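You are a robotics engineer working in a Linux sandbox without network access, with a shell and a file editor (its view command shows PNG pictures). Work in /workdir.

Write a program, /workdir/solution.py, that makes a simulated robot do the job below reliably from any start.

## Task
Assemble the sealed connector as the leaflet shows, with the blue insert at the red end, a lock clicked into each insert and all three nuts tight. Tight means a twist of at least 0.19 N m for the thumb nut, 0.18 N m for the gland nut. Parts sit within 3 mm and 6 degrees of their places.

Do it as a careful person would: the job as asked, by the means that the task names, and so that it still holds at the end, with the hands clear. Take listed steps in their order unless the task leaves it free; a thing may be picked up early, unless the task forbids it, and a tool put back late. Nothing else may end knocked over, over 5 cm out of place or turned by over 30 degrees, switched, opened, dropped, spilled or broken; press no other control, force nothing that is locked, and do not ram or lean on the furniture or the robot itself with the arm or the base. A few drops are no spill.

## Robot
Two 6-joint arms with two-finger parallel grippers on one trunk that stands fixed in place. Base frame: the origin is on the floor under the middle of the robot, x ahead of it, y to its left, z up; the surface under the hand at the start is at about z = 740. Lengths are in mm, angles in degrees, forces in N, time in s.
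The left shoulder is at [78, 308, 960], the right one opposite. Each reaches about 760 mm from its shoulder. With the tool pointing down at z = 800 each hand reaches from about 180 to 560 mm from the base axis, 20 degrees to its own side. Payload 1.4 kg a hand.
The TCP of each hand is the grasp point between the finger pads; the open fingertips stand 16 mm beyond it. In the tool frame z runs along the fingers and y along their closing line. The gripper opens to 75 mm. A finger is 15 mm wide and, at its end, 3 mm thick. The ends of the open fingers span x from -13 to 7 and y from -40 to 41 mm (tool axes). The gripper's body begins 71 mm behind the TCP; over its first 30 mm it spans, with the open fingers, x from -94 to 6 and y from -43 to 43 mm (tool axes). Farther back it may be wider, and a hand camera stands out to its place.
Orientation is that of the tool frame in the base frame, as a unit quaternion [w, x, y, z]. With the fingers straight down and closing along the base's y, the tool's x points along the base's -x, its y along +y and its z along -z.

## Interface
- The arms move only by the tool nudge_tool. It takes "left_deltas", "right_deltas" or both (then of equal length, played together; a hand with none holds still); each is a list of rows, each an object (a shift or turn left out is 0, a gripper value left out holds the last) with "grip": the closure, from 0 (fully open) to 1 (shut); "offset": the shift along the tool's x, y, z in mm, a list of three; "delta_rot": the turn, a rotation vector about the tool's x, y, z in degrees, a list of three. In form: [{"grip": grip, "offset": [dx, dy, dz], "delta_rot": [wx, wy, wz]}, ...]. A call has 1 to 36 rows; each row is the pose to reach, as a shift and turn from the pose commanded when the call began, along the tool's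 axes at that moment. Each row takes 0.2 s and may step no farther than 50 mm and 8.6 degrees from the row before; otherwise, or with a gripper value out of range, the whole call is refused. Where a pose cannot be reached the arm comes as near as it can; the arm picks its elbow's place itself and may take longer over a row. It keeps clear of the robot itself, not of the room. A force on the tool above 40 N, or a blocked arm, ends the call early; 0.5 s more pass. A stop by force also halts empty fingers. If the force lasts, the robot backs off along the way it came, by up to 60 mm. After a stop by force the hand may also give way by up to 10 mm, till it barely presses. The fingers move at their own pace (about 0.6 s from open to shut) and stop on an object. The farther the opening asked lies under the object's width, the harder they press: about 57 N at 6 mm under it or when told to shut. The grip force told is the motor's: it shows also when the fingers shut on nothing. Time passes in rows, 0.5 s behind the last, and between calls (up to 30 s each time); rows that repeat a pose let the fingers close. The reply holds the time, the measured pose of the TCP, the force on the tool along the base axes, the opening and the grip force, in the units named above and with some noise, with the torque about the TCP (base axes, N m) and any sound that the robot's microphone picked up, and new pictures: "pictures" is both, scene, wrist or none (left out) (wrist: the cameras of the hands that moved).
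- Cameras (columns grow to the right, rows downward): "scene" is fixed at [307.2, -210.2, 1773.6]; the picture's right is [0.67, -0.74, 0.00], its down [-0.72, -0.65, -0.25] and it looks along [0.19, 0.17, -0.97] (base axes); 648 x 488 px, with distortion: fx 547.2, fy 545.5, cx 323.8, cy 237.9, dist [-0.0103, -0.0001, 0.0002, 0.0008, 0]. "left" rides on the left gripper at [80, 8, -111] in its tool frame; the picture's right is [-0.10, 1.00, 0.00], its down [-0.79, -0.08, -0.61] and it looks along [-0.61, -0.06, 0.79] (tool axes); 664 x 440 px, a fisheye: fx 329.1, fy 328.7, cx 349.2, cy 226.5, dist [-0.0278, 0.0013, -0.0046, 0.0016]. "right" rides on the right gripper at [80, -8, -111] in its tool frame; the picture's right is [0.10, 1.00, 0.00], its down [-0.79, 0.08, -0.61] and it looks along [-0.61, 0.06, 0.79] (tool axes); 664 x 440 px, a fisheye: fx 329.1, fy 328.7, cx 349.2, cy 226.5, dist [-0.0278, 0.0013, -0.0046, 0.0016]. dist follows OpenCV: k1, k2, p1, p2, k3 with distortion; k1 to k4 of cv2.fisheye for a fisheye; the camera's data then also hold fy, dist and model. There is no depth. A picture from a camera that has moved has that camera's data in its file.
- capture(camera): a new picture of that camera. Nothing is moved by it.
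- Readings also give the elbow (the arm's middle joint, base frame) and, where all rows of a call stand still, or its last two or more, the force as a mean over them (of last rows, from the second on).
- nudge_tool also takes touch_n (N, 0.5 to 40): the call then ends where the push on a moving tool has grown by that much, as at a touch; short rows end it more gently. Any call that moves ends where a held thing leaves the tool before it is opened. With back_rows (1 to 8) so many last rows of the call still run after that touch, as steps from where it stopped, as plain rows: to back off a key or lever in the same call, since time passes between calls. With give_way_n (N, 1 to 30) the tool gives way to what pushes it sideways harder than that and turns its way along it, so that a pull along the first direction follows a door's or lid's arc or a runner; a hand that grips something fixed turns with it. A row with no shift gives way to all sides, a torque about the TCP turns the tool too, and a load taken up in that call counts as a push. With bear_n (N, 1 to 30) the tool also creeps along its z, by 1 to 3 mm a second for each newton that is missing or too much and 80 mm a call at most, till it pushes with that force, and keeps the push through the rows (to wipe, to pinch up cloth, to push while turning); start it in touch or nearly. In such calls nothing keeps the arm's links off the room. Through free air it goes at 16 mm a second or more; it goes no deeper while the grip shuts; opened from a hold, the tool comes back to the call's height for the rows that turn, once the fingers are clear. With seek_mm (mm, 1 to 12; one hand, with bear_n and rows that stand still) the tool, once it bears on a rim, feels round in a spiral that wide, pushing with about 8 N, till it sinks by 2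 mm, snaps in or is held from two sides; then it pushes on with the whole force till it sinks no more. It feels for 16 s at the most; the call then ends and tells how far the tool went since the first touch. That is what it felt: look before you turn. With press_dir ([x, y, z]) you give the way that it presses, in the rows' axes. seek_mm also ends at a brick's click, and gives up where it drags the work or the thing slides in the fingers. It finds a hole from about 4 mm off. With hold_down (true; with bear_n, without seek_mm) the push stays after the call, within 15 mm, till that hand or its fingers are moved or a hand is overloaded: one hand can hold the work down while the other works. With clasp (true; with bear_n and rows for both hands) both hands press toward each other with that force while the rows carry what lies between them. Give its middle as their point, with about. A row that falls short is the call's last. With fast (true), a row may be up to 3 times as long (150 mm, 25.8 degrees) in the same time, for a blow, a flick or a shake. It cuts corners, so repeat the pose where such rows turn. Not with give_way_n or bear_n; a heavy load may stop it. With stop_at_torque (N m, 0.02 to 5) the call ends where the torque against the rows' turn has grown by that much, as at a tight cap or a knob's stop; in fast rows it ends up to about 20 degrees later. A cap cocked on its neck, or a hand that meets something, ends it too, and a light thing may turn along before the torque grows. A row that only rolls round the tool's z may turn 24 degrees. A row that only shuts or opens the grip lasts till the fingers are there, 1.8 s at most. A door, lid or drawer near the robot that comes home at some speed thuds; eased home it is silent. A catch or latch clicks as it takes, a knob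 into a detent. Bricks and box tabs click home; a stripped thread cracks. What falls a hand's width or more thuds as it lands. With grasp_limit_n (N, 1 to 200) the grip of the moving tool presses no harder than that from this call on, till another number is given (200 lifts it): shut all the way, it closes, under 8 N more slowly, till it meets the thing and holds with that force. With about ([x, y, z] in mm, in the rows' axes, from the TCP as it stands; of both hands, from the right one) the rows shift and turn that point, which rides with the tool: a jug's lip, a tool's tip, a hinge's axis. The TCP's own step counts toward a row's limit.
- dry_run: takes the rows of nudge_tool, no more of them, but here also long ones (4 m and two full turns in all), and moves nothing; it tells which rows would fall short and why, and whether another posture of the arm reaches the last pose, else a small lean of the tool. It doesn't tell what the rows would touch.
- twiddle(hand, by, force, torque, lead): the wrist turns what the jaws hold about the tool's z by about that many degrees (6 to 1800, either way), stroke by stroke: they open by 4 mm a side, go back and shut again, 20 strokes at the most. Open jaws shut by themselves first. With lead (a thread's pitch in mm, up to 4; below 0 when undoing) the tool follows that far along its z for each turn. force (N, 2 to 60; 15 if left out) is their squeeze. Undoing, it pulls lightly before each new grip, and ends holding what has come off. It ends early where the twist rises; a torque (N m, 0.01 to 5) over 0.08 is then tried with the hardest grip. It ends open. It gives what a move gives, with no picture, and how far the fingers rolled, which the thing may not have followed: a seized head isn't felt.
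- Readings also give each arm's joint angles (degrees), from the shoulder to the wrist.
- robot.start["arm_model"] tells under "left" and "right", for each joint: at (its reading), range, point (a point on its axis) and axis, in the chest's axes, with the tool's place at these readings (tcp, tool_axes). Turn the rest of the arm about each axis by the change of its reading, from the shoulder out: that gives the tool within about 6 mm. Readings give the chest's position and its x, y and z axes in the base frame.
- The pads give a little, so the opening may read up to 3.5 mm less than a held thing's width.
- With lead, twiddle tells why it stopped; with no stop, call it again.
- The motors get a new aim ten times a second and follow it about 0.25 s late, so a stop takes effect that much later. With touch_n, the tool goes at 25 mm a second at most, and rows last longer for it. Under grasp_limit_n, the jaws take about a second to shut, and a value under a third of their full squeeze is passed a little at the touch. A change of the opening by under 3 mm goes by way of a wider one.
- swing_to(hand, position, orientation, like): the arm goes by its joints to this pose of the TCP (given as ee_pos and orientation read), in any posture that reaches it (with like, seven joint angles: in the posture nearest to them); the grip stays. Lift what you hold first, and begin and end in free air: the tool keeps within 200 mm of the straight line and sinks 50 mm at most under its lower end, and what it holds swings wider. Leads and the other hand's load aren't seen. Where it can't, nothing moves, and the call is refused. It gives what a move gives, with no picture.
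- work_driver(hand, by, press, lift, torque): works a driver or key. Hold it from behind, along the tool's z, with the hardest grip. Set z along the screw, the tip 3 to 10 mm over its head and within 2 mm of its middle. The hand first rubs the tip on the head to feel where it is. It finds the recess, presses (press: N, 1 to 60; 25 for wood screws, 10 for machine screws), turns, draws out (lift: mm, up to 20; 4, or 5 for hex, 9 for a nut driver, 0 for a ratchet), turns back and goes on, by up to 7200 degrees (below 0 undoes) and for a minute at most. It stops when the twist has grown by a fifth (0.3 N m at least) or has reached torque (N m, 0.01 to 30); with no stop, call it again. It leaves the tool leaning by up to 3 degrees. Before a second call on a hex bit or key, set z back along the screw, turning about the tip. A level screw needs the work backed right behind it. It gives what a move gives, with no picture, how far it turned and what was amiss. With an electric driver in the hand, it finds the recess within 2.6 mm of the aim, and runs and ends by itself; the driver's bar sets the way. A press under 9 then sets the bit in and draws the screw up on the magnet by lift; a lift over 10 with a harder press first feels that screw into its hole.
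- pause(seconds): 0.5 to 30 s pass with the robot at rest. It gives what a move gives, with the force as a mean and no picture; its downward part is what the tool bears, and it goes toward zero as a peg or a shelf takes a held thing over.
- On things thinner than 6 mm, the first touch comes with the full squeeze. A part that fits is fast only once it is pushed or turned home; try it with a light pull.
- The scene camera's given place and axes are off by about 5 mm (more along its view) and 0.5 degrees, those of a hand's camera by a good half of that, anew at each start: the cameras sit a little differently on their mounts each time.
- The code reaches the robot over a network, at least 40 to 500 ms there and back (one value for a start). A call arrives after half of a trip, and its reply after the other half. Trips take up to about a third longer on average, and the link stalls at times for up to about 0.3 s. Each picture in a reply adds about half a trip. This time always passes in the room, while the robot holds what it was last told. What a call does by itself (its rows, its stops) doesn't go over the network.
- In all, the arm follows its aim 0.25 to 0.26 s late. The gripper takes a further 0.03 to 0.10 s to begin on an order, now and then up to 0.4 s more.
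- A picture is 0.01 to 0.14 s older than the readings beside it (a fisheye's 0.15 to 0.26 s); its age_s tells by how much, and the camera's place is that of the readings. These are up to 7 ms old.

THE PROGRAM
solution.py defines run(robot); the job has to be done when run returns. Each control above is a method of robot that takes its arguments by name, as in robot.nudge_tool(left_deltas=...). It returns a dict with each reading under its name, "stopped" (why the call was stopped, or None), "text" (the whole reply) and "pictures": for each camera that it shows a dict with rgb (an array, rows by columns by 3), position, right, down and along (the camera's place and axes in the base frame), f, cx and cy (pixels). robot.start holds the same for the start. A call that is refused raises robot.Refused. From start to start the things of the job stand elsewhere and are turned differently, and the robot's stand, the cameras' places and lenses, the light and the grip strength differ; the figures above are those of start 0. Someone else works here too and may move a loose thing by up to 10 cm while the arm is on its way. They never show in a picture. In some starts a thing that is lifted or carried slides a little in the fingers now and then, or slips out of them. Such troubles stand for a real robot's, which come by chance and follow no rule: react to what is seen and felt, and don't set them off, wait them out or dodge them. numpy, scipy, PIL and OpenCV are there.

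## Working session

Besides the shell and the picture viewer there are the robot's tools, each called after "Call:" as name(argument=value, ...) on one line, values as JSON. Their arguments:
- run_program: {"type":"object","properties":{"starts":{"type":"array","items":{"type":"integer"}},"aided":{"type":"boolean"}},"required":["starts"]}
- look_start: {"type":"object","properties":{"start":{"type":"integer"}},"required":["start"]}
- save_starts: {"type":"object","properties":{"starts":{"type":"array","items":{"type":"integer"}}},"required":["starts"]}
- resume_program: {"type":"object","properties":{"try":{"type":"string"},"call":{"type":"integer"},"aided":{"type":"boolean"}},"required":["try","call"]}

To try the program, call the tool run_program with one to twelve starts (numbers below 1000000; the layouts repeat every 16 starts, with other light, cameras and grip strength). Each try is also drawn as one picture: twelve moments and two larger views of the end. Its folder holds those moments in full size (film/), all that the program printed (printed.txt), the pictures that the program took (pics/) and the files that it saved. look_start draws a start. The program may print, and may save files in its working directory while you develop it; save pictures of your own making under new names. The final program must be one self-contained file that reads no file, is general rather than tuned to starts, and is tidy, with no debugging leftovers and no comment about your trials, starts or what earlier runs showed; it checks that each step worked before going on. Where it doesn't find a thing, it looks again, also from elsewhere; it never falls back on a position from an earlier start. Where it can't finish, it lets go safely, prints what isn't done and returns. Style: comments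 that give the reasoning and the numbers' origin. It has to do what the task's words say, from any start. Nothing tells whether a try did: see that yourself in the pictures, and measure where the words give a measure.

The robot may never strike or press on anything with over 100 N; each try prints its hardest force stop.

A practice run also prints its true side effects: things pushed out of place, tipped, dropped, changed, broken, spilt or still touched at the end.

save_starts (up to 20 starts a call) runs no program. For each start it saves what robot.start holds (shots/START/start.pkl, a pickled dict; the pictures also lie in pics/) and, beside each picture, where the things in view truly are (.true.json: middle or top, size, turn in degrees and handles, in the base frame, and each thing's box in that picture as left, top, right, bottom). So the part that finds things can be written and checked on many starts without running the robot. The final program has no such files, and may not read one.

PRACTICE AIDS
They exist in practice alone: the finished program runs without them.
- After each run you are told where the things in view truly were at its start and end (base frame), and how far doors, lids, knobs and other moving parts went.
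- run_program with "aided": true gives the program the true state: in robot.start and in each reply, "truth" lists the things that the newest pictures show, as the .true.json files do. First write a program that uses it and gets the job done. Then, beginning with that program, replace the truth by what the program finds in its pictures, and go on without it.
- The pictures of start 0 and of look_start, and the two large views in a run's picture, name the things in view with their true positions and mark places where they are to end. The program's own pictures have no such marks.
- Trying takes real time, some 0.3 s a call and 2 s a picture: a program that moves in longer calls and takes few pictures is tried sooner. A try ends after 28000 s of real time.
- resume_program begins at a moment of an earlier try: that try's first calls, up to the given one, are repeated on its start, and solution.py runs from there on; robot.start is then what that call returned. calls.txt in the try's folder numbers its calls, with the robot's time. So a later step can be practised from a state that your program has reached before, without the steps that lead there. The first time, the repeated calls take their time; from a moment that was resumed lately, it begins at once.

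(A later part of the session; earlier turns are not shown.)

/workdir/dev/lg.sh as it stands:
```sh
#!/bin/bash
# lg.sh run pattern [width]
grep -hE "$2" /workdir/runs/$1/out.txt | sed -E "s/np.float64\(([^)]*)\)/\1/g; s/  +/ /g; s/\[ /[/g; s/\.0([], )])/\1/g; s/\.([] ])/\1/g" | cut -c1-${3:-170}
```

```bash
cd /workdir/dev; ./lg.sh 031_start0 "^\[(36[2-9]|3[7-9][0-9]|4[0-9][0-9]|5[0-3][0-9])\] (PICK|CONFIRM|HAND|PUT|HUNT|SETBACK)" 150 | head -64
```

```text
[362] PICK lock left cost 24.4 pitch 125 w 24 at [632 137 744] 90 to [353 7 744] -45
[365] CONFIRM lock 0.88 [1.6 1.3 -0.8 -1.6 -0.1 0.1] TRUE [637, 138, 744] yaw -176 tilt 90 foot 740.0
[371] HAND 0.6 0.75 73 [2.2 0.6 -2.2] [-0.3 -1.2 1.3] 23.0
[372] HAND 0.74 0.76 73 [0.1 0.1 -0.5] [-0.1 -0.7 0.5] 23.0
[376] PUT [-1 -0 0.2 0.3 0.3 -0 ] [-6.7 5.4 18.2]
[379] CONFIRM lock 0.99 [-3.1 -0.8 0.6 2.3 0.1 -0.1] TRUE [356, 0, 744] yaw 132 tilt 90 foot 740.0
[379] PICK lock left cost 21.6 pitch 100 w 24 at [353 6 747] 90 to [353 7 744] -45
[380] CONFIRM lock 0.98 [-0.3 -0.5 0.5 0.2 0.1 -0 ] TRUE [356, 0, 744] yaw 132 tilt 90 foot 740.0
[386] HAND 0.94 0.94 53 [0.2 0 -0 ] [0.1 -0 -0 ] 22.8
[387] HAND 0.87 0.89 53 [0 -0 -0.1] [0 -0.2 0.1] 22.8
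[391] PUT [-1 -0.1 -0.8 -0.2 0.5 -0.2] [-0.2 0.2 13.8]
[394] CONFIRM lock 0.99 [-3.8 -0.7 0.9 -0.4 0 -0.1] TRUE [355, 1, 744] yaw 135 tilt 90 foot 740.0
[394] PICK lock left cost 21.5 pitch 100 w 24 at [352 6 748] 90 to [353 7 744] -45
[395] CONFIRM lock 0.98 [0.3 -0.4 0.2 -0.1 0.1 -0 ] TRUE [355, 1, 744] yaw 135 tilt 90 foot 740.0
[401] HAND 0.91 0.91 53 [0.9 -0.1 0.3] [0.1 -0.2 -0.1] 22.8
[402] HAND 0.87 0.87 53 [0.1 -0.1 -0.1] [0 -0.4 0 ] 22.8
[406] PUT [-0.9 0.6 0.3 0.3 0.1 -0.1] [-1.5 0.6 9.1]
[409] CONFIRM lock 0.98 [-3.6 -0.7 0.6 -0.2 0.1 -0.1] TRUE [356, 1, 744] yaw 135 tilt 90 foot 740.0
[409] PICK lock left cost 21.5 pitch 100 w 24 at [353 6 747] 90 to [353 7 744] -45
[410] CONFIRM lock 0.99 [-0.4 0 -0.5 -0.3 0.1 0.1] TRUE [356, 1, 744] yaw 135 tilt 90 foot 740.0
[416] HAND 0.98 0.98 53 [-0.3 0.1 -0.3] [-0 -0.4 0.1] 22.8
[417] HAND 0.92 0.92 53 [0 -0 -0.1] [-0 -0.3 0.2] 22.8
[421] PUT [-0.9 0.5 -0.2 0.3 0 0.2] [-0.5 1.7 10.1]
[424] CONFIRM lock 0.99 [-3.5 -1 0.6 0.2 0.1 0 ] TRUE [356, 1, 744] yaw 135 tilt 90 foot 740.0
[424] PICK lock left cost 21.5 pitch 100 w 24 at [353 6 747] 90 to [353 7 744] -45
[425] CONFIRM lock 0.98 [-0.5 0 -0.1 -0.4 0.1 0.1] TRUE [356, 1, 744] yaw 135 tilt 90 foot 740.0
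[431] HAND 0.94 0.94 53 [0.2 -0.1 0 ] [0.1 -0.1 -0 ] 22.8
[432] HAND 0.92 0.91 53 [0.1 0 -0.2] [-0 -0.2 0.1] 22.8
[436] PUT [-1.7 -0.4 -1.6 0.3 0.2 -0 ] [-0.1 1 12.4]
[439] CONFIRM lock 0.98 [-3.7 -0.7 0.8 -0.8 0.1 0 ] TRUE [354, 2, 744] yaw 135 tilt 90 foot 740.0
[439] PICK lock left cost 21.5 pitch 100 w 24 at [352 7 747] 90 to [353 7 744] -45
[440] CONFIRM lock 0.99 [0.1 0.4 -0.4 -0.3 0.1 0 ] TRUE [354, 2, 744] yaw 135 tilt 90 foot 740.0
[446] HAND 0.87 0.87 53 [-0.3 -0.1 -0.3] [0.1 -0.2 -0.1] 22.8
[447] HAND 0.85 0.85 53 [0.1 0 -0.2] [0 -0.2 0 ] 22.8
[451] PUT [-1.5 0.6 -0.9 0.1 0.4 0.2] [0 -0.9 11.6]
[454] CONFIRM lock 0.98 [-4.2 -1.3 0.5 -0.5 0 -0.1] TRUE [355, 2, 744] yaw 135 tilt 90 foot 740.0
[454] PICK lock left cost 21.5 pitch 100 w 24 at [352 7 748] 90 to [353 7 744] -45
[455] CONFIRM lock 0.99 [0.3 -0.1 -0.3 -0.2 0.1 0.1] TRUE [355, 2, 744] yaw 135 tilt 90 foot 740.0
[461] HAND 0.94 0.94 53 [0.6 0.1 0.1] [0 -0.3 0.1] 22.8
[462] HAND 0.96 0.96 53 [0 0 -0.1] [0 -0.1 0 ] 22.8
[466] PUT [-1.4 -0.4 -1.2 -0 0.1 0 ] [-0.1 0.9 12.4]
[469] CONFIRM lock 0.98 [-3.3 -0.5 1.2 -0.3 0.1 -0 ] TRUE [355, 1, 744] yaw 135 tilt 90 foot 740.0
[469] PICK lock left cost 21.5 pitch 100 w 24 at [352 6 747] 90 to [353 7 744] -45
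[470] CONFIRM lock 0.98 [-0.1 -0.2 -0.3 -0.2 0.1 -0 ] TRUE [355, 1, 744] yaw 135 tilt 90 foot 740.0
[476] HAND 0.91 0.92 53 [0.1 -0.1 -0.2] [0 -0.4 0 ] 22.8
[477] HAND 0.85 0.85 53 [0.1 -0 -0.2] [0 -0.4 0.1] 22.8
[481] PUT [-1.2 -0.2 0 0 0.4 0.1] [-1.2 1.8 12.4]
[484] CONFIRM lock 0.98 [-3.5 -1 1 -0.8 0 -0.1] TRUE [356, 1, 744] yaw 135 tilt 90 foot 740.0
[484] PICK lock left cost 21.5 pitch 100 w 24 at [353 5 747] 90 to [353 7 744] -45
[485] CONFIRM lock 0.98 [-0.1 -0.2 -0.6 -0.1 0.1 0.1] TRUE [356, 1, 744] yaw 135 tilt 90 foot 740.0
[491] HAND 0.96 0.96 53 [-0.1 0 -0.2] [0 -0.1 0 ] 22.8
[492] HAND 0.96 0.98 53 [0.1 0 -0.3] [-0 -0.4 0.1] 22.8
[496] PUT [-1.5 -0.1 -0 -0 0.2 -0.1] [-2 1 11.3]
[499] CONFIRM lock 0.99 [-3.3 -1.2 1.8 -0.2 0.1 -0.1] TRUE [356, 0, 744] yaw 135 tilt 90 foot 740.0
[499] PICK lock left cost 21.5 pitch 100 w 24 at [353 5 747] 90 to [353 7 744] -45
[500] CONFIRM lock 0.99 [-0.8 -0.3 -0.8 -0.4 0.2 0.1] TRUE [356, 0, 744] yaw 135 tilt 90 foot 740.0
[506] HAND 0.94 0.96 53 [0.1 -0.2 -0 ] [0.1 -0.1 -0.1] 22.8
[507] HAND 0.94 0.92 53 [0 -0 -0.1] [0.1 -0.3 -0 ] 22.8
[511] PUT [-1.2 0 -1.4 -0.3 0.1 -0.1] [-0.6 1.3 13.6]
[514] CONFIRM lock 0.99 [-3.2 -0.4 1 -1 0.1 -0.1] TRUE [355, 2, 744] yaw 136 tilt 90 foot 740.0
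[514] SETBACK fit the lock no good grip on the lock was found
[517] CONFIRM shell 0.8 [-1 3.2 1.2 0.1 0.4 0.2] TRUE [421, -272, 780] yaw 90 tilt 0 foot 740.0
[517] PICK lock right cost 15.7 pitch 60 w 24 at [352 7 747] 90 to [350 -350 740] -90
[519] CONFIRM lock 0.89 [2.4 2.9 -0.5 -0.6 0.4 -0 ] TRUE [355, 2, 744] yaw 136 tilt 90 foot 740.0
```

```bash
cd /workdir/dev; cat p1.py; cat d4.py; cat d2.py; ./lg.sh 031_start0 "^\[(51[7-9]|5[2-3][0-9])\] " 250 | grep -v view | head -30
```

```text
# offline planning rehearsal on the true layouts
from d4 import *
import json
def layout(n):
    T={}
    for f in glob.glob(f'/workdir/shots/{n}/**/*.true.json',recursive=True):
        d=json.load(open(f)); d=d if isinstance(d,list) else d.get('things',d)
        for t in d: T[t['name'],tuple(t['centre'])]=t
    return list(T.values())
class Dry(Job):
    def pick(s,part,move):
        if move.cost==math.inf: raise Setback('inf '+part.kind.name)
        s.hold=Hold(move.arm,part,move.grip,inv(move.grip.pose)); s.out.append(f'{part.kind.name[:3]}:{move.arm.side[0]}{move.grip.pitch}w{move.grip.width:.0f}c{move.cost:.0f}'); return True
    def put(s,goal): s.hold.part.pose=goal; s.hold=None; s.out[-1]+=f'>({goal[0,3]:.0f},{goal[1,3]:.0f})'
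S.log=lambda *a:None
for n in map(int,sys.argv[1:]):
    j=Dry(Fake(pickle.load(open(f'/workdir/shots/{n}/start.pkl','rb')))); j.out=[]; t0=time.time()
    for t in layout(n):
        k=NAMES.get(t['name']); P=tpose(t)
        if k is None: j.clutter=np.maximum(j.clutter,heights(block(t['size'][0]/2+2,t['size'][1]/2+2,0,t['size'][2]+4).at(P)))
        elif k is SHELL: j.shell=Part(k,P)
        else: j.parts.append(Part(k,P@k.rests[1] if t['tilt']>45 else raised(P,t['centre'][2]-742.3-P[2,3]+740) if k is GASKET else P))
    j.top=(GROUND[...,0]>min(245,together(j.things()).corners[:,0].min()-3))&(GROUND[...,1]>min(-280,together(j.things()).corners[:,1].min()-3)); j.main=j.arms[1]
    try:
        for k,seat in STEPS:
            j.fetch(k,seat); j.parts.remove(j.hold.part); j.hold=None; j.join(k,seat)
    except Setback as e: j.out.append(f'FAIL {e}')
    print(n,' '.join(o for o in j.out if '>' in o or 'FAIL' in o or not re.search(r':r-?[05]w\d+c[0-4]$',o)),round(time.time()-t0),flush=True) if (re:=__import__('re')) else 0
from d2 import *
NAMES={'connector shell':SHELL,'insert lock':LOCK,'gasket':GASKET,'connector hood':HOOD,'thumb nut':THUMB_NUT,'gland nut':GLAND_NUT}
NAMES.update({k.name.replace(' ',' contact '):k for k in INSERTS})
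def report(run,T,shell,parts,t0):
    out=[]; T=[t for t in T if t['name'] in NAMES]; used=set()
    for p in [shell]+parts:
        c=[t for t in T if NAMES[t['name']] is p.kind]; t=min(c,key=lambda t:norm(np.array(t['centre'])[:2]-p.middle[:2])); used.add(id(t))
        e=p.middle-t['centre']; dy=(heading(p.pose)-t['yaw']+180)%360-180 if p.kind is SHELL else (heading(p.pose)-t['yaw']+90)%180-90
        if p.kind.turns==ROUND or t['tilt']>45: dy=0
        out.append((norm(e[:2]),abs(e[2]),abs(dy),abs(lean(p.pose)-t['tilt']),p.kind.name))
    A=np.array([o[:4] for o in out])
    print(run,len(parts),'med',np.median(A,0).round(1),'bad',[(o[4],*np.round(o[:4]).tolist()) for o in out if o[0]>6 or o[1]>4 or o[2]>6 or o[3]>6],'miss',[(t['name'],t['centre']) for t in T if id(t) not in used],round(time.time()-t0),flush=True)
if __name__=='__main__':
  L=[]; S.log=lambda *a:L.append(a)
  for run in sys.argv[1:]:
    robot,arms,views,T=prep(run); t0=time.time(); L.clear()
    print(' '.join(f'{m:.2f}' for m,p,v in glimpses(views))) if os.environ.get('G') else 0; shell,parts,top=take_stock(list(arms.values()),views); report(run,T,shell,parts,t0); print('    top',GROUND[top].min(0)[:2],GROUND[top].max(0)[1],end='')
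    print('   ',' '.join(a[1][:3]+':'+','.join(str(x[0]) for x in a[2]) for a in L))
from H import *
def prep(run,n=None):
    n=n or (14 if run<'023' else 20 if run<'024' else int(os.environ.get('N',20)))
    robot,arms,views=load(run,range(n)); views=views[:n]
    for a in arms.values():
        vs=[v for v in views if v.arm is a][:7 if run<'023' else 6]; find_mount(a,vs); a.table_colour=table_colour(vs)
    T={(t['name'],tuple(t['centre'])):t for v in views for t in v.truth}
    return robot,arms,views,list(T.values())
def calibrated(run,n=20,upto=None):
    """survey views under the calibration that the run reached"""
    robot,arms,views=load(run,range(n+12),True)
    views=views[:n]
    for a in arms.values(): a.table_colour=table_colour([v for v in views if v.arm is a][:6])
    for v in views: v.place()
    T={(t['name'],tuple(t['centre'])):t for v in views for t in v.truth}
    return robot,arms,views,list(T.values())
[517] r 13 at [433.2 -264.4 862.8] err [-1.3 -0 0.9 0.1 0.4 0.1] F [-0.4 -0.2 0.7] w 74.8 
[517] CONFIRM shell 0.8 [-1 3.2 1.2 0.1 0.4 0.2] TRUE [421, -272, 780] yaw 90 tilt 0 foot 740.0
[517] TASK fit the lock 1
[517] PICK lock right cost 15.7 pitch 60 w 24 at [352 7 747] 90 to [350 -350 740] -90
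[518] r 18 at [399.4 -48.1 868.9] err [1.6 -0.8 -2.1 -0 -0.2 -0.3] F [-0.5 0.4 -0.7] w 37.7 
[519] r 6 at [392.9 -32 802.1] err [1.7 -1.5 -0.9 -0.2 -0.1 -0.6] F [0 0.3 0.5] w 37.7 
[519] CONFIRM lock 0.89 [2.4 2.9 -0.5 -0.6 0.4 -0 ] TRUE [355, 2, 744] yaw 136 tilt 90 foot 740.0
[520] r 2 at [392.8 -28.2 776.8] err [-0.5 -0.5 -0.4 -0.3 0.1 -0 ] F [1.2 0.7 -0.7] w 37.7 
[521] r 2 at [393.2 -26.6 758.9] err [-0 1.1 -0.3 -0.1 -0 0.5] F [-2 0.2 0.2] w 37.7 
[522] r 3 at [393.3 -27.2 756.4] err [0.1 0.5 3.2 0.5 0.3 -0.4] F [0.2 -0.7 6.5] w 37.7 
[523] r 1 at [392 -27 756.5] err [-1.3 0.1 0 -0.3 0.2 0.1] F [-0.5 -1.2 5.7] w 0 
[524] r 2 at [392 -27 756.5] err [0 0 0 0 0 0] F [-0.3 -1.2 6.5] w 0 
[525] r 1 at [401.1 -18.2 757.2] err [9.1 8.8 0.7 2.8 -2 0.5] F [2.3 0.5 7.4] w 37.7 
[526] r 2 at [394.2 -25 796.5] err [-7 -6.8 -5.7 -2.1 1.7 0.1] F [0.1 0.2 -1.5] w 38 
[526] SETBACK fit the lock the fingers did not close on the lock
[527] r 18 at [426.7 -210.9 873.6] err [-1.4 0.4 2 -0.3 -0.3 -0.2] F [-0.8 -0.4 -0.1] w 75 
[528] r 8 at [429.7 -264.5 866.8] err [-1.6 0.8 4.3 -0.2 -0.5 -0.3] F [-0.3 -0.2 0.1] w 75 
[528] CONFIRM shell 0.82 [0.9 -0 -0.1 -0.1 0 0.2] TRUE [421, -272, 780] yaw 90 tilt 0 foot 740.0
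[528] TASK fit the lock 2
[528] PICK lock right cost 20.8 pitch 60 w 24 at [354 9 745] 90 to [350 -350 740] -90
[529] r 18 at [404.9 -60.7 837.2] err [0.2 -0.6 -1.4 -0.1 -0 0 ] F [1 0.5 -1.6] w 38 
[530] r 6 at [393.6 -28.9 801.9] err [0.3 -1.2 -1.2 -0.3 0.2 -0.3] F [-1 0.2 0.6] w 38 
[530] CONFIRM lock 0.89 [-0.4 -0.1 0 0 0.3 -0.1] TRUE [355, 2, 744] yaw 136 tilt 90 foot 740.0
[531] r 1 at [393.2 -27.8 780.7] err [-0.1 0 0.6 0.1 -0.3 0.2] F [-0.3 -0.1 0.6] w 38 
[532] r 3 at [393 -27.8 761.3] err [-0.3 0 -0.8 -0.2 0.2 -0.1] F [0 0.4 0.1] w 38 
[533] r 3 at [393.3 -27.9 756.9] err [0 -0.1 0.8 -0.1 0 -0.2] F [1.7 0.5 3.8] w 38 
[534] r 1 at [393.5 -27.1 757 ] err [0.2 0.8 0.2 0 0.1 0.4] F [-0.8 -0.3 1.6] w 0 
[535] r 2 at [393.6 -27.1 757 ] err [0.1 -0 0 -0 -0 0 ] F [-0.8 -0.5 2.7] w 0 
[536] r 1 at [402.4 -19.1 757.9] err [8.9 8.1 0.9 2.6 -2.1 0.1] F [2.2 1.6 3.3] w 37.8 
[537] r 2 at [393.6 -24.6 799.5] err [-8.8 -5.5 -3.4 -2.1 2.3 -0.2] F [0.2 0.7 -0.5] w 38 
```

```bash
cd /workdir; cat src/f_calib.py src/g_find.py
```

```text
# ---------------------------------------------------------------- calibration
# How large each of an arm's errors tends to be: the wrist joints carry the task's "2 to 6 degrees".
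ERROR_SPREAD = np.array([0.7, 0.8, 0.8, 3.5, 1.5, 2.5] + [12.0] * 3 + [1.5] * 3 + [0.2] * 3)
PLAY_SPREAD = np.array([0.7] * 3 + [0.15] * 3)
FLAT = np.array([300, 300, 0.2, 0.1, 0.1, 90])   # a thing on the table can only slide and turn


def find_mount(arm, views):
    """The camera sits up to 7 mm off its given place; the outline of the open fingers shows where."""
    for view in views:
        view.camera, view.eye = arm.mount, arm.mount[:3, 3]
    spread, home = [4, 4, 4, 0.3, 0.3, 0.3], np.eye(4)
    trials = [Fit(views[:2], FINGER_OUTLINE, shift(x, 0, z), spread, home, windows=(9, 6, 4, 2), margin=0)
              for x, z in ((0, 0), (5, -5), (-5, 5), (4, 4), (-4, -4))]
    best = max(trials, key=lambda fit: fit.score).pose
    fit = Fit(views, FINGER_OUTLINE, best, spread, home, windows=(3, 2, 1.5), margin=0)
    arm.mount = inv(fit.pose) @ arm.mount
    for view in views:
        view.place()
    return fit.score


class Sighting:
    """What one picture says about a part, in the camera's frame so that it outlasts a calibration."""

    def __init__(self, view, part, fit):
        axes = np.kron(np.eye(2), view.camera[:3, :3])
        self.view, self.part, self.pivot = view, part, fit.pivot
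        self.pose = inv(view.camera) @ fit.pose
        self.information, self.pull = axes.T @ fit.information @ axes, axes.T @ fit.pull

    def miss(self):
        pose = inv(self.view.camera) @ self.part.pose
        return np.r_[apply(pose, self.pivot) - apply(self.pose, self.pivot),
                     rotvec(pose[:3, :3] @ self.pose[:3, :3].T)]


def leverage(view):
    """How the hand shifts (at the base's origin) and turns with each error of the arm and the play."""
    arm, errors, columns = view.arm, view.arm.errors, []
    q = arm.inverse(view.reading)[0]
    for change in np.eye(21) * 1e-3:
        arm.correct(errors + change[:15])
        columns.append(untwist(arm.place_of(q) @ twist(view.play + change[15:]) @ inv(view.hand)) * 1e3)
    arm.correct(errors)
    return np.array(columns).T


def calibrate(arms, sightings, rounds=5):
    """Bundle adjustment of the arms' errors, each view's play and the poses of parts on the table."""
    views = list(dict.fromkeys(s.view for s in sightings))
    pivots = {s.part: s.pivot for s in sightings}
    unknown = {**dict.fromkeys(arms, ERROR_SPREAD), **dict.fromkeys(views, PLAY_SPREAD),
               **dict.fromkeys(pivots, FLAT)}
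    ends = np.cumsum([len(spread) for spread in unknown.values()])
    index = {key: np.arange(end - len(unknown[key]), end) for key, end in zip(unknown, ends)}
    stiff = 1 / np.concatenate(list(unknown.values())) ** 2
    for count in range(rounds):
        drift = [np.r_[0, 0, part.pose[2, 3] - TABLE, np.degrees(np.cross([0, 0, 1], part.pose[:3, 2]))]
                 for part in pivots]
        H = np.diag(stiff)
        b = -stiff * np.concatenate([arm.errors for arm in arms] + [view.play for view in views] + drift)
        levers = {view: leverage(view) for view in views}
        for s in sightings:
            lever, miss = levers[s.view], s.miss()
            swing = np.radians(np.cross(lever[3:].T, apply(s.part.pose, s.pivot))).T
            J = np.kron(np.eye(2), s.view.camera[:3, :3].T) @ np.c_[-np.r_[lever[:3] + swing, lever[3:]], np.eye(6)]
            # A false sighting loses its say; one that misses by 1 px all over counts half.
            weight = 0.5 / (1 + (count > 0) * (miss @ s.information @ miss) / 60)
            at = np.r_[index[s.view.arm], index[s.view], index[s.part]]
            H[np.ix_(at, at)] += weight * J.T @ s.information @ J
            b[at] += weight * J.T @ (s.pull - s.information @ miss)
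        step = np.linalg.solve(H, b)
        for arm in arms:
            arm.correct(arm.errors + step[index[arm]])
        for view in views:
            view.play = view.play + step[index[view]]
            view.place()
        for part, pivot in pivots.items():
            centre = apply(part.pose, pivot)
            part.pose = shift(*centre) @ twist(step[index[part]]) @ shift(*-centre) @ part.pose


# ---------------------------------------------------------------- finding
# The table within the arms' reach, as a grid of cells.
CORNER, CELL, CELLS = np.array([130.0, -560.0]), 2.0, (330, 560)
GROUND = np.dstack([*(np.indices(CELLS) * CELL + CORNER[:, None, None]), np.full(CELLS, TABLE)])
# Merits: other things stay under the first, a part taken the wrong way up mostly under the
# second in a close picture, and always under the third.
SURE, CLEAR, CERTAIN = 0.55, 0.72, 0.85


class Part:
    def __init__(self, kind, pose):
        self.kind, self.pose, self.doubted = kind, pose, False

    @property
    def shape(self):
        return self.kind.shape.at(self.pose)

    @property
    def middle(self):
        return apply(self.pose, self.kind.middle)


def together(parts):
    return sum((part.shape.body() for part in parts), Shape())


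def table_colour(views):
    """Most of what lies between the two arms is bare table; the brighter half of it is the lit part."""
    points = GROUND[85:235:5, 180:380:5].reshape(-1, 3)
    colours = np.vstack([lookup(view.image, view.project(points))[view.shows(points)] for view in views])
    return np.median(colours[colours[:, 1] >= np.median(colours[:, 1])], 0)


def stain(views, tint, height, others):
    """For each cell, the share of the pictures that show that tint at that height over it."""
    total, weight = np.zeros(CELLS), np.full(CELLS, 1e-9)
    for view in views:
        image = np.where(view.blind | view.cover(others, 2), np.nan, view.coloured(tint))
        values = lookup(image.astype(np.float32), view.project(GROUND + [0, 0, height]))
        near = np.isfinite(values) / np.square(GROUND - view.eye).sum(2)
        total, weight = total + near * np.nan_to_num(values), weight + near
    return (total / weight).astype(np.float32)


def table_top(views):
    """The cells of the table, which stands square to the robot.

    Only near by are its edges set off against the floor; the wall farther out has its colour.
    """
    def span(shares):   # the stretch that holds most above a share of one third
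        total = np.r_[0, np.cumsum(shares - 1 / 3)]
        end = np.argmax(total - np.minimum.accumulate(total))
        return slice(np.argmin(total[:end + 1]), end)

    bare, top = stain(views, BARE, 0, Shape())[:185] > 0.7, np.zeros(CELLS, bool)
    top[span(bare[:, 180:330].mean(1)).start:, span(bare[70:].mean(0))] = True
    return top


def patches(plan, top, shape, count):
    """The poses on the table at which a shape's footprint best matches the patches of a plan."""
    reach = math.ceil(np.abs(shape.corners[:, :2]).max() * 1.2 / CELL) + 5
    best, yaws = np.zeros(CELLS, np.float32), np.zeros(CELLS)
    for yaw in range(0, 180, 5 if reach > 30 else 30):
        tread = np.zeros((2 * reach + 1,) * 2, np.uint8)
        for _, corners in shape.at(turn(0, 0, yaw)).solids:
            outline = ((corners[:, 1::-1] / CELL + reach) * 16).astype(np.int32)
            cv2.fillConvexPoly(tread, cv2.convexHull(outline), 1, shift=4)
        border = cv2.dilate(tread, disc(4)) - tread
        match = top * cv2.filter2D(plan, -1, tread / tread.sum() - 0.8 * border / border.sum())
        best, yaws = np.maximum(best, match), np.where(match > best, yaw, yaws)
    poses = []
    while len(poses) < count and best.max() > 0.15:
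        i, j = np.unravel_index(best.argmax(), CELLS)
        poses.append(on_table(*GROUND[i, j, :2], yaws[i, j]))
        cv2.circle(best, (int(j), int(i)), 2 * reach // 3, 0, -1)
    return poses


def overlap(view, kind, pose, others):
    """How well a part at that pose fills the patch of its colour there, from 0 to 1."""
    shape, seen = kind.shape.at(pose), ~(view.blind | view.cover(others, 2))
    inside, colour = view.cover(shape), view.coloured(kind.tint)
    border = view.cover(shape, 6) & ~view.cover(shape, 2)
    return (colour[inside & seen].sum() / max((inside & seen).sum(), 1)
            - colour[border & seen].sum() / max((border & seen).sum(), 1))


def examine(view, kind, guess, others, doubt=3.0, turned=False):
    """The best fit of a part near guess, and its merit. turned: the guess at its heading is poor."""
    large, lopsided = kind.size.max() > 60, lean(guess) > 45 or kind.tint is MIXED
    tilt = 6 if kind.perch and large else doubt / 4   # the gasket may lie aslant on its holder
    yaw = 0.1 if kind.turns == ROUND else 45 if turned and not large else 3 + 2 * turned
    slide = doubt * (1 + 1.5 * (large and turned))
    spread = [slide, slide, doubt + kind.perch / 2 * turned, tilt, tilt, yaw]
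    middle = shift(*apply(guess, kind.middle))
    starts = [middle @ turn(0, 0, flip) @ inv(middle) @ guess for flip in (0, 180)[:1 + (turned and lopsided)]]
    fits = [locate(view, kind.shape, start, spread, others=others) for start in starts]
    trust = 1 if kind is THUMB_NUT and not turned else 0.4   # from near by, its steel mirrors the hand
    return max(((fit.score * min(1, trust + overlap(view, kind, fit.pose, others)), fit.pose) for fit in fits),
               key=lambda pair: pair[0])


def triangulate(kind, trials):
    """One pose from several (merit, pose, view): each is good to 1.5 mm across its ray, 8 along it."""
    trials = sorted(trials, key=lambda trial: -trial[0])
    pose, weights, pull = trials[0][1], np.zeros((3, 3)), np.zeros(3)
    for merit, other, view in trials:
        middle = apply(other, kind.middle)
        ray = (middle - view.eye) / norm(middle - view.eye)
        if merit > trials[0][0] - 0.25 and norm(middle - apply(pose, kind.middle)) < 15:
            weight = np.eye(3) / 1.5 ** 2 - np.outer(ray, ray) * (1 / 1.5 ** 2 - 1 / 8 ** 2)
            weights, pull = weights + weight, pull + weight @ middle
    return shift(*np.linalg.solve(weights, pull) - apply(pose, kind.middle)) @ pose


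def clearest(views, shape, others):
    """The pictures that show most of a shape, the one that shows it largest first."""
    corners = shape.corners
    points = np.vstack([corners, (corners + corners.mean(0)) / 2])
    shares = [view.shows(points, others).mean() for view in views]
    worth = [share ** 3 / norm(view.eye - corners.mean(0)) for share, view in zip(shares, views)]
    return [views[i] for i in np.argsort(worth)[::-1] if shares[i] > 0.6]


def search(views, kind, others, top=True, count=1, doubt=3.0):
    """(merit, part) for each likely part of a kind, best first: patches of its colour, then their edges."""
    found = []
    for rest in kind.rests:
        perch = kind.perch * (lean(rest) == 0)
        rest = raised(rest, perch / 2)
        shape = kind.shape.at(rest)
        plan = stain(views, kind.tint, 0.6 * shape.corners[:, 2].max(), others)
        for guess in patches(plan, top, shape, count + 4):
            if any(merit > CERTAIN and norm(part.middle[:2] - guess[:2, 3]) < 20 for merit, part in found):
                continue
            trials = [(*examine(view, kind, guess @ rest, others, doubt, turned=True), view)
                      for view in clearest(views, shape.at(guess), others)[:3]]
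            if trials:
                part = Part(kind, triangulate(kind, trials))
                afloat = abs(part.pose[2, 3] - TABLE - rest[2, 3]) - perch / 2 - 1.3 * doubt
                merit = np.mean(sorted(trial[0] for trial in trials)[-2:]) - 0.02 * np.clip(afloat, 0, 5)
                found.append((merit, part))
            if sum(merit > CERTAIN for merit, _ in apart(found)) >= count:
                return apart(found)
    return apart(found)


def apart(found):
    """Of finds that share a place, the best."""
    kept = []
    for merit, part in sorted(found, key=lambda pair: -pair[0]):
        if all(norm(part.middle - other.middle) > 18 for _, other in kept):
            kept.append((merit, part))
    return kept


def carve(views, others):
    """How high unknown things stand over each cell: all space but that through which bare table shows."""
    ground = GROUND[::2, ::2]
    levels = np.arange(2, 60, 4)
    free = np.zeros(levels.shape + ground.shape[:2], bool)
    seen = free.copy()
    for view in views:
        bare = view.coloured(BARE) > 0
        known = view.blind | view.cover(others, 7)
        marks = np.dstack([cv2.erode((bare & ~view.blind).astype(np.uint8), disc(2)), ~bare & ~known])
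        for i, level in enumerate(levels):
            found = lookup(marks, view.project(ground + [0, 0, level])) > 0
            free[i] |= found[..., 0]
            seen[i] |= found[..., 1]
    height = 4.0 * np.cumprod(seen & ~free, 0).sum(0)
    height = np.kron(height, np.ones((2, 2))).astype(np.float32)
    return cv2.dilate(cv2.erode(height, np.ones((3, 3))), np.ones((5, 5)))


def face_red_end(shell, views):
    """The shell's edges are the same either way round; its red end is to be the one at -x."""
    def redness(pose):
        end = apply(pose, [(-82, y, 2) for y in range(-24, 25, 4)])
        return sum(lookup(cv2.dilate(view.coloured(RED), disc(2)), view.project(end))[view.shows(end)].sum()
                   for view in views)
    shell.pose = max(shell.pose, shell.pose @ turn(0, 0, 180), key=redness)


def glimpses(views):
    """Before calibration pictures disagree by centimetres, so each is searched for the shell alone."""
    return [(*pair, view) for view in views for pair in search([view], SHELL, Shape(), doubt=6)[:1]]


def take_stock(arms, views):
    """The shell, the loose parts and the table. The shell calibrates the arms; each part refines that."""
    found = sorted((glimpse for glimpse in glimpses(views) if glimpse[0] > SURE), key=lambda g: -g[0])
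    found = [glimpse for glimpse in found if gap(glimpse[1].pose, found[0][1].pose)[0] < 70]
    if len(found) < 3:
        raise Setback("the shell was not found")
    shell = Part(SHELL, on_table(*found[0][1].pose[:2, 3], heading(found[0][1].pose)))
    sightings, parts = [], []
    for _, part, view in found:
        pose = part.pose @ turn(0, 0, 180 * (gap(part.pose, shell.pose)[1] > 90))
        sightings.append(Sighting(view, shell, Fit([view], SHELL.shape, pose, [5, 5, 5, 3, 3, 3])))
    calibrate(arms, sightings)
    top = table_top(views)
    for kind in [HOOD] + INSERTS + [GLAND_NUT, GASKET, THUMB_NUT, LOCK]:   # the plainest first
        count, others = sum(k is kind for k, _ in STEPS), together([shell] + parts)
        new = search(views, kind, others, top, count)
        log('FOUND', kind.name, [(round(m, 2), *p.pose[:3, 3].round().tolist(), round(lean(p.pose))) for m, p in new[:count + 1]])  # DBG
        new = [part for merit, part in new[:count] if merit > SURE]
        for part in new:
            for view in clearest(views, part.shape, others)[:6 * (lean(part.pose) < 4 and not kind.perch)]:
                fit = locate(view, kind.shape, part.pose, [3, 3, 3, 0.7, 0.7, 1.5], others=others)
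                sightings += [Sighting(view, part, fit)] * (fit.score > 0.65)
        parts += new
        calibrate(arms, sightings, 3)
    face_red_end(shell, views)
    return shell, parts, top
```

```bash
cd /workdir/dev; ./lg.sh 031_start0 "^\[([0-9]{2}|1[0-9][0-9]|2[0-2][0-9])\] (PICK|HUNT|SETBACK|CONFIRM white)" 150 | head -24; echo; ./lg.sh 031_start4 "FOUND|PICK|HUNT|SETBACK" 130 | uniq -f1 | head -64
```

```text
[26] PICK thumb nut right cost 1.2 pitch 10 w 26 at [393 -250 740] 0 to [350 -60 740] 45
[43] PICK thumb nut right cost 1.7 pitch 0 w 26 at [414 -337 740] 0 to [340 -210 740] -165
[58] PICK shell right cost 7.5 pitch 30 w 4.6 at [589 -84 740] 0 to [440 -270 740] 90
[73] PICK blue insert left cost 11.5 pitch 55 w 30 at [696 17 740] 0 to [340 -10 740] -90
[91] PICK blue insert right cost 1.7 pitch 5 w 30 at [342 -16 742] 1 to [441 -306 743] 91
[117] PICK white insert right cost 36.7 pitch 50 w 30 at [511 -384 747] 90 to [350 -10 740] 90
[119] CONFIRM white insert 0.01 [1.7 -9.6 6.7 -2.9 0.1 0.1] TRUE [359, 72, 758] yaw -51 tilt 0 foot 740.0
[122] HUNT white insert [(0.61, 346, 87, 747, 90), (0.51, 371, 133, 745, 90), (0.5, 736, -122, 757, 90)]
[124] HUNT white insert [(0.61, 346, 87, 747, 90), (0.55, 724, -232, 753, 91), (0.51, 371, 133, 745, 90)]
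[139] HUNT white insert [(0.88, 364, 72, 740, 0), (0.3, 735, 30, 742, 0)]
[139] PICK white insert right cost 2 pitch 5 w 30 at [364 72 740] 0 to [434 -289 744] 90
[140] CONFIRM white insert 0.91 [3 -1.7 1.9 -0.4 -0.1 0.5] TRUE [359, 72, 758] yaw -51 tilt 0 foot 740.0
[163] PICK green insert left cost 6.1 pitch 40 w 19 at [681 118 740] 0 to [340 0 740] 0
[181] PICK green insert right cost 1.7 pitch 5 w 30 at [344 -6 743] 0 to [432 -262 743] 89
[207] PICK yellow insert right cost 1.9 pitch 10 w 30 at [393 28 740] 0 to [428 -232 744] 89

[26] FOUND hood [(0.95, 572, -238, 741, 0)]
[26] FOUND blue insert [(0.94, 535, 54, 740, 0)]
[26] FOUND white insert [(0.83, 492, 145, 746, 0), (0.56, 245, 558, 746, 0)]
[26] FOUND green insert [(0.89, 599, 202, 741, 1)]
[26] FOUND yellow insert [(0.93, 501, 100, 740, 0)]
[26] FOUND gland nut [(0.74, 285, -127, 740, 0), (0.37, 370, -129, 738, 0)]
[26] FOUND gasket [(0.81, 367, -120, 750, 13), (0.26, 616, 513, 745, 6)]
[26] FOUND thumb nut [(0.93, 372, -131, 740, 0), (0.88, 383, -207, 739, 0)]
[26] FOUND lock [(0.85, 532, 237, 744, 90), (0.84, 597, 153, 740, 0), (0.83, 322, 268, 743, 90), (0.8, 530, 284, 741, 0)]
[26] PICK hood right cost 136.6 pitch 20 w 52 at [574 -237 740] 0 to [340 100 740] 180
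[44] PICK shell right cost 10.5 pitch 15 w 56 at [512 -74 740] 0 to [470 -160 740] 105
[59] PICK blue insert left cost 2.6 pitch 20 w 30 at [534 54 740] 0 to [300 0 740] 90
[77] PICK blue insert right cost 1.6 pitch 5 w 30 at [298 -1 742] 0 to [480 -197 745] -75
[105] PICK white insert left cost 2.2 pitch 10 w 30 at [495 147 740] 0 to [300 0 740] 90
[124] HUNT white insert [(0.83, 299, 0, 745, 1), (0.73, 245, 180, 751, 90), (0.07, 254, 161, 754, 90)]
[124] PICK white insert right cost 1.6 pitch 5 w 30 at [299 0 745] 1 to [471 -181 745] -75
[135] SETBACK fit the white insert the right arm was stopped on its way
[138] HUNT white insert [(0.88, 300, 4, 749, 91), (0.39, 240, -186, 745, 0), (0.34, 247, -72, 745, 0)]
[138] PICK white insert right cost 10.1 pitch 60 w 30 at [300 4 749] 91 to [350 -240 740] -60
[146] SETBACK fit the white insert the fingers did not close on the white insert
[147] PICK white insert right cost 13.4 pitch 50 w 30 at [304 6 750] 91 to [350 -240 740] -30
[154] SETBACK fit the white insert the white insert has slipped
[155] SETBACK fit the white insert the right arm was stopped on its way
[159] HUNT white insert [(0.9, 302, 4, 749, 91), (0.66, 240, -187, 743, 0), (0.39, 245, -79, 745, 0)]
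[159] PICK white insert right cost 23.3 pitch 95 w 30 at [302 4 749] 91 to [313 -43 749] 135
[162] HUNT white insert [(0.81, 696, 125, 765, 90), (0.61, 282, 14, 755, 90), (0.45, 689, 124, 758, 90)]
[162] PICK white insert left cost 60.2 pitch 90 w 36.1 at [696 125 765] 90 to [303 -83 755] -135
[168] HUNT white insert [(0.45, 704, 145, 757, 90), (0.31, 725, -126, 752, 91), (0.31, 712, 23, 746, 90)]
[170] HUNT white insert [(0.46, 706, 144, 756, 90), (0.44, 720, -156, 738, 0), (0.43, 709, 205, 761, 90)]
[183] HUNT white insert [(0.88, 286, 53, 750, 91), (0.24, 702, -5, 748, 1), (0.14, 706, 21, 730, 1)]
[183] PICK white insert right cost 39.2 pitch 60 w 30 at [286 53 750] 91 to [350 -240 740] -60
[191] SETBACK fit the white insert the fingers did not close on the white insert
[192] PICK white insert right cost 40.1 pitch 45 w 30 at [288 55 752] 91 to [320 -230 740] 135
[209] PICK white insert right cost 1.5 pitch 0 w 30 at [315 -227 740] 0 to [469 -181 746] 105
[233] PICK green insert left cost 3.4 pitch 25 w 19 at [601 204 740] 0 to [300 -30 740] 15
[250] PICK green insert right cost 1.6 pitch 0 w 30 at [301 -33 742] 1 to [462 -156 745] 104
[278] PICK yellow insert left cost 2.2 pitch 10 w 30 at [501 100 740] 0 to [300 0 740] 90
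[296] PICK yellow insert right cost 1.6 pitch 5 w 30 at [298 0 742] 1 to [449 -130 746] 105
[323] PICK lock left cost 1.7 pitch 5 w 24 at [530 284 741] 0 to [310 0 740] 0
[327] HUNT lock [(0.81, 529, 287, 741, 0), (0.32, 739, -52, 738, 0), (0.24, 777, -67, 763, 0)]
[327] PICK lock left cost 1.6 pitch 5 w 24 at [529 287 741] 0 to [310 0 740] 0
[343] PICK lock right cost 1.6 pitch 0 w 24 at [311 -1 741] 0 to [464 -197 771] -74
[371] PICK lock right cost 14.8 pitch 60 w 24 at [322 268 743] 90 to [300 -180 740] 120
[380] SETBACK fit the lock the fingers did not close on the lock
[382] PICK lock left cost 3.1 pitch 25 w 8 at [597 153 740] 0 to [310 0 740] 0
[399] PICK lock right cost 1.6 pitch 0 w 24 at [310 -2 743] 0 to [450 -181 771] -76
[428] PICK lock right cost 17.6 pitch 60 w 24 at [323 268 751] 90 to [300 -180 740] 120
[437] SETBACK fit the lock the fingers did not close on the lock
[439] PICK lock right cost 21.5 pitch 60 w 24 at [322 269 752] 90 to [300 -180 740] 120
[448] SETBACK fit the lock the fingers did not close on the lock
[450] PICK lock left cost 25.3 pitch 90 w 24 at [322 268 751] 90 to [293 -3 744] -45
[455] HUNT lock [(0.66, 321, 251, 732, 1), (0.3, 786, -57, 744, 0)]
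[455] PICK lock left cost 1.8 pitch 5 w 24 at [321 251 732] 1 to [310 0 740] 180
[459] HUNT lock [(0.79, 321, 252, 734, 0), (0.32, 748, -48, 758, 0), (0.31, 786, -57, 746, 0)]
[459] PICK lock left cost 2.6 pitch 0 w 24 at [321 252 734] 0 to [310 0 740] 180
[463] HUNT lock [(0.79, 321, 252, 733, 0), (0.4, 771, -60, 746, 0), (0.28, 791, -60, 741, 0)]
[463] PICK lock left cost 2.1 pitch 10 w 24 at [321 252 733] 0 to [310 0 740] 180
[482] HUNT lock [(0.91, 295, -0, 748, 90)]
[482] PICK lock left cost 25.5 pitch 60 w 24 at [532 237 744] 90 to [320 -90 740] -135
[490] SETBACK fit the lock the fingers did not close on the lock
[492] PICK lock left cost 30.3 pitch 90 w 20 at [529 238 741] 90 to [307 -67 744] 135
[509] PICK lock right cost 22.6 pitch 90 w 24 at [305 -68 746] 90 to [333 -240 744] 105
[526] PICK lock right cost 22.2 pitch 95 w 24 at [333 -238 742] 90 to [333 -240 744] 105
[541] PICK lock right cost 22.2 pitch 90 w 24 at [332 -240 742] 90 to [333 -240 744] 105
```

```bash
cd /workdir/dev; ./lg.sh 031_start4 "^\[(11[5-9]|12[0-9]|13[0-8]|15[0-5])\] " 260 | grep -v " view " | cut -c1-300
```

```text
[115] l 1 at [300.1 2.1 823.8] err [0.2 1.1 1.3 0.1 -0.3 -0.1] F [-0.3 -0.1 -0.1] w 29.4 
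[115] HAND 0.97 0.96 116 [-0.4 0.1 0.7] [0.2 0.2 -0 ] 29.4
[116] l 3 at [300 0.8 805.2] err [0.3 -0.8 0.1 0.3 0.1 -0.2] F [0.4 -0.4 0.5] w 29.4 
[117] l 3 at [299.6 1.7 791.8] err [-0.2 0.1 -1.2 0.1 -0.2 0.2] F [-0.7 1 -0.4] w 29.4 
[118] l 2 at [300.2 1.2 788.6] err [0.4 -0.4 0.6 -0.2 0.2 0.2] F [0.2 1.5 0.4] w 29.4 
[119] l 7 at [299.6 1.5 783.4] err [-0.1 -0.1 4.3 -0.3 0.3 0.3] F [-0.3 0.1 11.3] w 29.4 
[119] PUT [-0.3 0.3 0.3 0.3 0.3 0.3] [-0.3 0.1 11.3]
[120] l 2 at [299.8 1.3 784.5] err [0.2 -0.2 1.1 -0.2 0.2 -0 ] F [-0.3 0.7 2.2] w 29.4 
[121] l 1 at [299.6 1.3 784.1] err [-0.2 0 -0.4 0 -0 -0 ] F [-0.3 0.1 0.7] w 44.5 
[122] l 5 at [299.4 2 828 ] err [-0.3 0.7 -1.1 -0 -0 -0.2] F [1.1 -0.5 -0.1] w 44.5 
[122] CONFIRM white insert 0.58 [-1.3 0.1 1.7 0.3 0.1 0.3] TRUE [302, 0, 758] yaw -90 tilt 0 foot 740.0
[123] l 7 at [301.9 -0 869.8] err [0.9 0.1 0.4 -0.1 -0.2 0.3] F [-0.6 1.3 0.4] w 75 
[124] l 15 at [296.6 -14 869 ] err [-0.3 -0.9 0.2 -0 0.2 -0.3] F [-0.8 0.7 -0.2] w 75 
[124] HUNT white insert [(0.83, 299, 0, 745, 1), (0.73, 245, 180, 751, 90), (0.07, 254, 161, 754, 90)]
[124] PICK white insert right cost 1.6 pitch 5 w 30 at [299 0 745] 1 to [471 -181 745] -75
[125] l 18 at [267.4 429.9 983.1] err [-2.6 -0.1 -1.9 0.2 -0.1 0.3] F [-1.1 0.5 -1.3] w 75 
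[126] l 1 at [267.5 429.9 983.1] err [-2.5 -0.1 -1.9 0.2 -0.1 0.3] F [0.2 -0.1 -0.2] w 75 
[127] r 18 at [298.5 1.9 831.8] err [-1.3 1.9 0.6 0.1 -0.4 0.2] F [0.1 0 0.3] w 44.2 
[128] r 2 at [298.6 1.9 831.6] err [-1.2 1.9 0.4 0.1 -0.4 0.2] F [-0.6 -0.6 0 ] w 44.2 
[128] CONFIRM white insert 0.88 [2.5 -1.3 -2.7 -0.2 -0.7 1.2] TRUE [302, 0, 758] yaw -90 tilt 0 foot 740.0
[129] r 1 at [300.7 1.9 808.3] err [-0.2 -0.1 0.7 -0.1 0.2 0 ] F [-0.6 -0.2 0.4] w 44.2 
[130] r 3 at [300.9 1.8 788.3] err [-0 -0.2 -1.2 -0.1 0.2 -0.1] F [0.3 0.1 0.4] w 44.2 
[131] r 3 at [300.5 2 784.4] err [-0.4 -0 0.9 0 -0.1 -0.2] F [-0.5 0.9 -0.4] w 44.2 
[132] r 1 at [300.6 2 784.1] err [0.1 0 -0.3 -0 0 0 ] F [-0.5 -0.4 0.5] w 29.4 
[133] r 2 at [300.6 2 784.1] err [0 0 0 0 0 0] F [-0.8 -0.8 1.2] w 29.4 
[134] r 4 at [300.7 1.7 811.9] err [0.1 -0.3 -2.2 -0 0 0 ] F [0.6 0.3 -0.3] w 29.4 
[134] HAND 0.76 0.76 116 [0.3 0.1 0.3] [0 1.2 0.2] 29.4
[135] r 18 at [315.4 -15.1 897.8] err [-81.2 86.1 3.9 -5.7 -10.7 84.6] F [-0.7 -0.8 0.4] w 0 stopped in row 9 (right hand): the held thing left the tool; the commanded pose is now the measured one
[135] SETBACK fit the white insert the right arm was stopped on its way
[136] r 13 at [453.2 -165.4 890 ] err [-0.5 1.8 2.7 0.2 -0.2 0.3] F [-1.9 -1.1 -0.1] w 0 
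[136] CONFIRM shell 0.87 [0.4 2.8 0.9 -0.1 0.5 0.1] TRUE [467, -169, 780] yaw 105 tilt 0 foot 740.0
[137] r 11 at [459.7 -155.4 863.6] err [0.2 -0.8 -0.4 -0.2 0.3 -0.1] F [1.2 0.9 -0.1] w 75 
[138] r 18 at [454.4 -163 864 ] err [1.2 -0.3 -0 -0.2 -0.2 -0.3] F [0.2 -0.4 0.3] w 75 
[138] HUNT white insert [(0.88, 300, 4, 749, 91), (0.39, 240, -186, 745, 0), (0.34, 247, -72, 745, 0)]
[138] TASK fit the white insert 1
[138] PICK white insert right cost 10.1 pitch 60 w 30 at [300 4 749] 91 to [350 -240 740] -60
[150] r 2 at [305.5 -42.8 761.1] err [0.2 -0.3 -0 0 0.1 -0.1] F [-0.7 0.6 0 ] w 44 
[151] r 3 at [304.9 -42.4 755.6] err [-0.4 0.1 0.4 0.1 0.2 -0 ] F [0.4 -2.1 4.4] w 44 
[152] r 1 at [304 -41.4 755.9] err [-0.9 1 0.3 -0.1 0 0.2] F [-0.2 -0.7 2.2] w 28.6 
[153] r 2 at [304 -41.4 755.9] err [0 0 0 0 0 0] F [-0.1 -0.5 1.9] w 28.6 
[154] r 4 at [304.1 -42.2 784.7] err [0.1 -0.8 -1.1 -0.1 -0 -0.1] F [-0.3 0.2 -0.7] w 0 
[154] HAND 0.36 0.9 64 [2.5 1.6 -0.5] [0.6 18.4 0.3] 0.0
[154] SETBACK fit the white insert the white insert has slipped
[155] r 18 at [304 -42.2 784.9] err [-147.2 126.1 -103.7 35.8 -25.2 69.6] F [0.5 0.3 -0.7] w 0 stopped in row 1 (right hand): the held thing left the tool; the commanded pose is now the measured one
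[155] SETBACK fit the white insert the right arm was stopped on its way
```

```bash
cd /workdir/runs; for f in 0[123]*/out.txt; do awk -v f=$f '/PICK/{p=$0} /left the tool/{print f, substr(p,1,50), "||", substr($0,1,48)}' $f; done | sed -E 's/ +/ /g'; cd ../dev;  ./lg.sh 031_start1 "^\[(5[0-9][0-9])\] (PICK|HUNT|SETBACK|CONFIRM|HAND|SHELL|ENTER|PUT)" 170 | tail -52
```

```text
023_start4/out.txt [26] PICK shell right cost 6.0 pitch 15 w 54 at [5 || [37] r 16 at [480.2 -50.2 847.7] err [190.2 -48.
023_start4/out.txt [39] PICK shell right cost 6.0 pitch 15 w 54 at [5 || [47] r 15 at [430.1 -25.6 848.4] err [140.2 -23.
031_start3/out.txt [385] PICK gasket right cost 3.7 pitch 25 w 52 at || [393] r 18 at [449.2 74.8 883.2] err [158.8 113
031_start4/out.txt [124] PICK white insert right cost 1.6 pitch 5 w 3 || [135] r 18 at [315.4 -15.1 897.8] err [-81.2 86
031_start4/out.txt [147] PICK white insert right cost 13.4 pitch 50 w || [155] r 18 at [304. -42.2 784.9] err [-147.2 1
[512] HUNT lock [(0.55, 352, -91, 733, 0), (0.23, 758, 63, 750, 0)]
[512] SETBACK fit the lock no lock was found
[513] CONFIRM shell 0.7 [-0.2 0.5 -0.1 0.1 -0.1 -0.3] TRUE [370, -157, 780] yaw 177 tilt 0 foot 740.0
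[528] HUNT lock [(0.55, 354, -91, 735, 0), (0.2, 767, 42, 740, 0), (0.19, 787, 59, 738, 0)]
[528] SETBACK fit the lock no lock was found
[529] CONFIRM shell 0.66 [-0.4 0.3 -0.1 0.1 -0 0.1] TRUE [370, -157, 780] yaw 177 tilt 0 foot 740.0
[543] HUNT lock [(0.55, 350, -91, 744, 0), (0.17, 779, 70, 767, 0), (0.13, 759, 63, 755, 0)]
[543] SETBACK fit the lock no lock was found
[544] CONFIRM shell 0.68 [0.3 -0.3 -0.2 -0.1 -0.1 -0.1] TRUE [370, -157, 780] yaw 177 tilt 0 foot 740.0
[559] HUNT lock [(0.55, 352, -90, 735, 0), (0.34, 788, 34, 741, 0), (0.33, 769, 36, 747, 0)]
[559] PICK lock right cost 1.2 pitch 5 w 24 at [352 -90 735] 0 to [328 -157 772] -3
[560] CONFIRM lock 0.26 [0.5 -1.5 0 0 0 1.6] TRUE [359, -91, 752] yaw 60 tilt 77 foot 738.0
[562] HUNT lock [(0.54, 351, -92, 744, 0), (0.38, 770, 83, 740, 90), (0.18, 777, 75, 753, 0)]
[564] HUNT lock [(0.55, 351, -92, 742, 0), (0.38, 770, 83, 740, 90), (0.18, 777, 75, 753, 0)]
[579] HUNT lock [(0.51, 351, -92, 743, 0), (0.4, 774, 77, 750, 90), (0.24, 756, 63, 751, 0)]
[579] SETBACK fit the lock no lock was found
[580] CONFIRM shell 0.69 [0.8 -1.7 0.2 -0 0.1 0.2] TRUE [370, -157, 780] yaw 177 tilt 0 foot 740.0
[594] HUNT lock [(0.53, 362, -92, 741, 90), (0.31, 789, 68, 755, 0), (0.2, 762, 48, 764, 0)]
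[594] SETBACK fit the lock no lock was found
```

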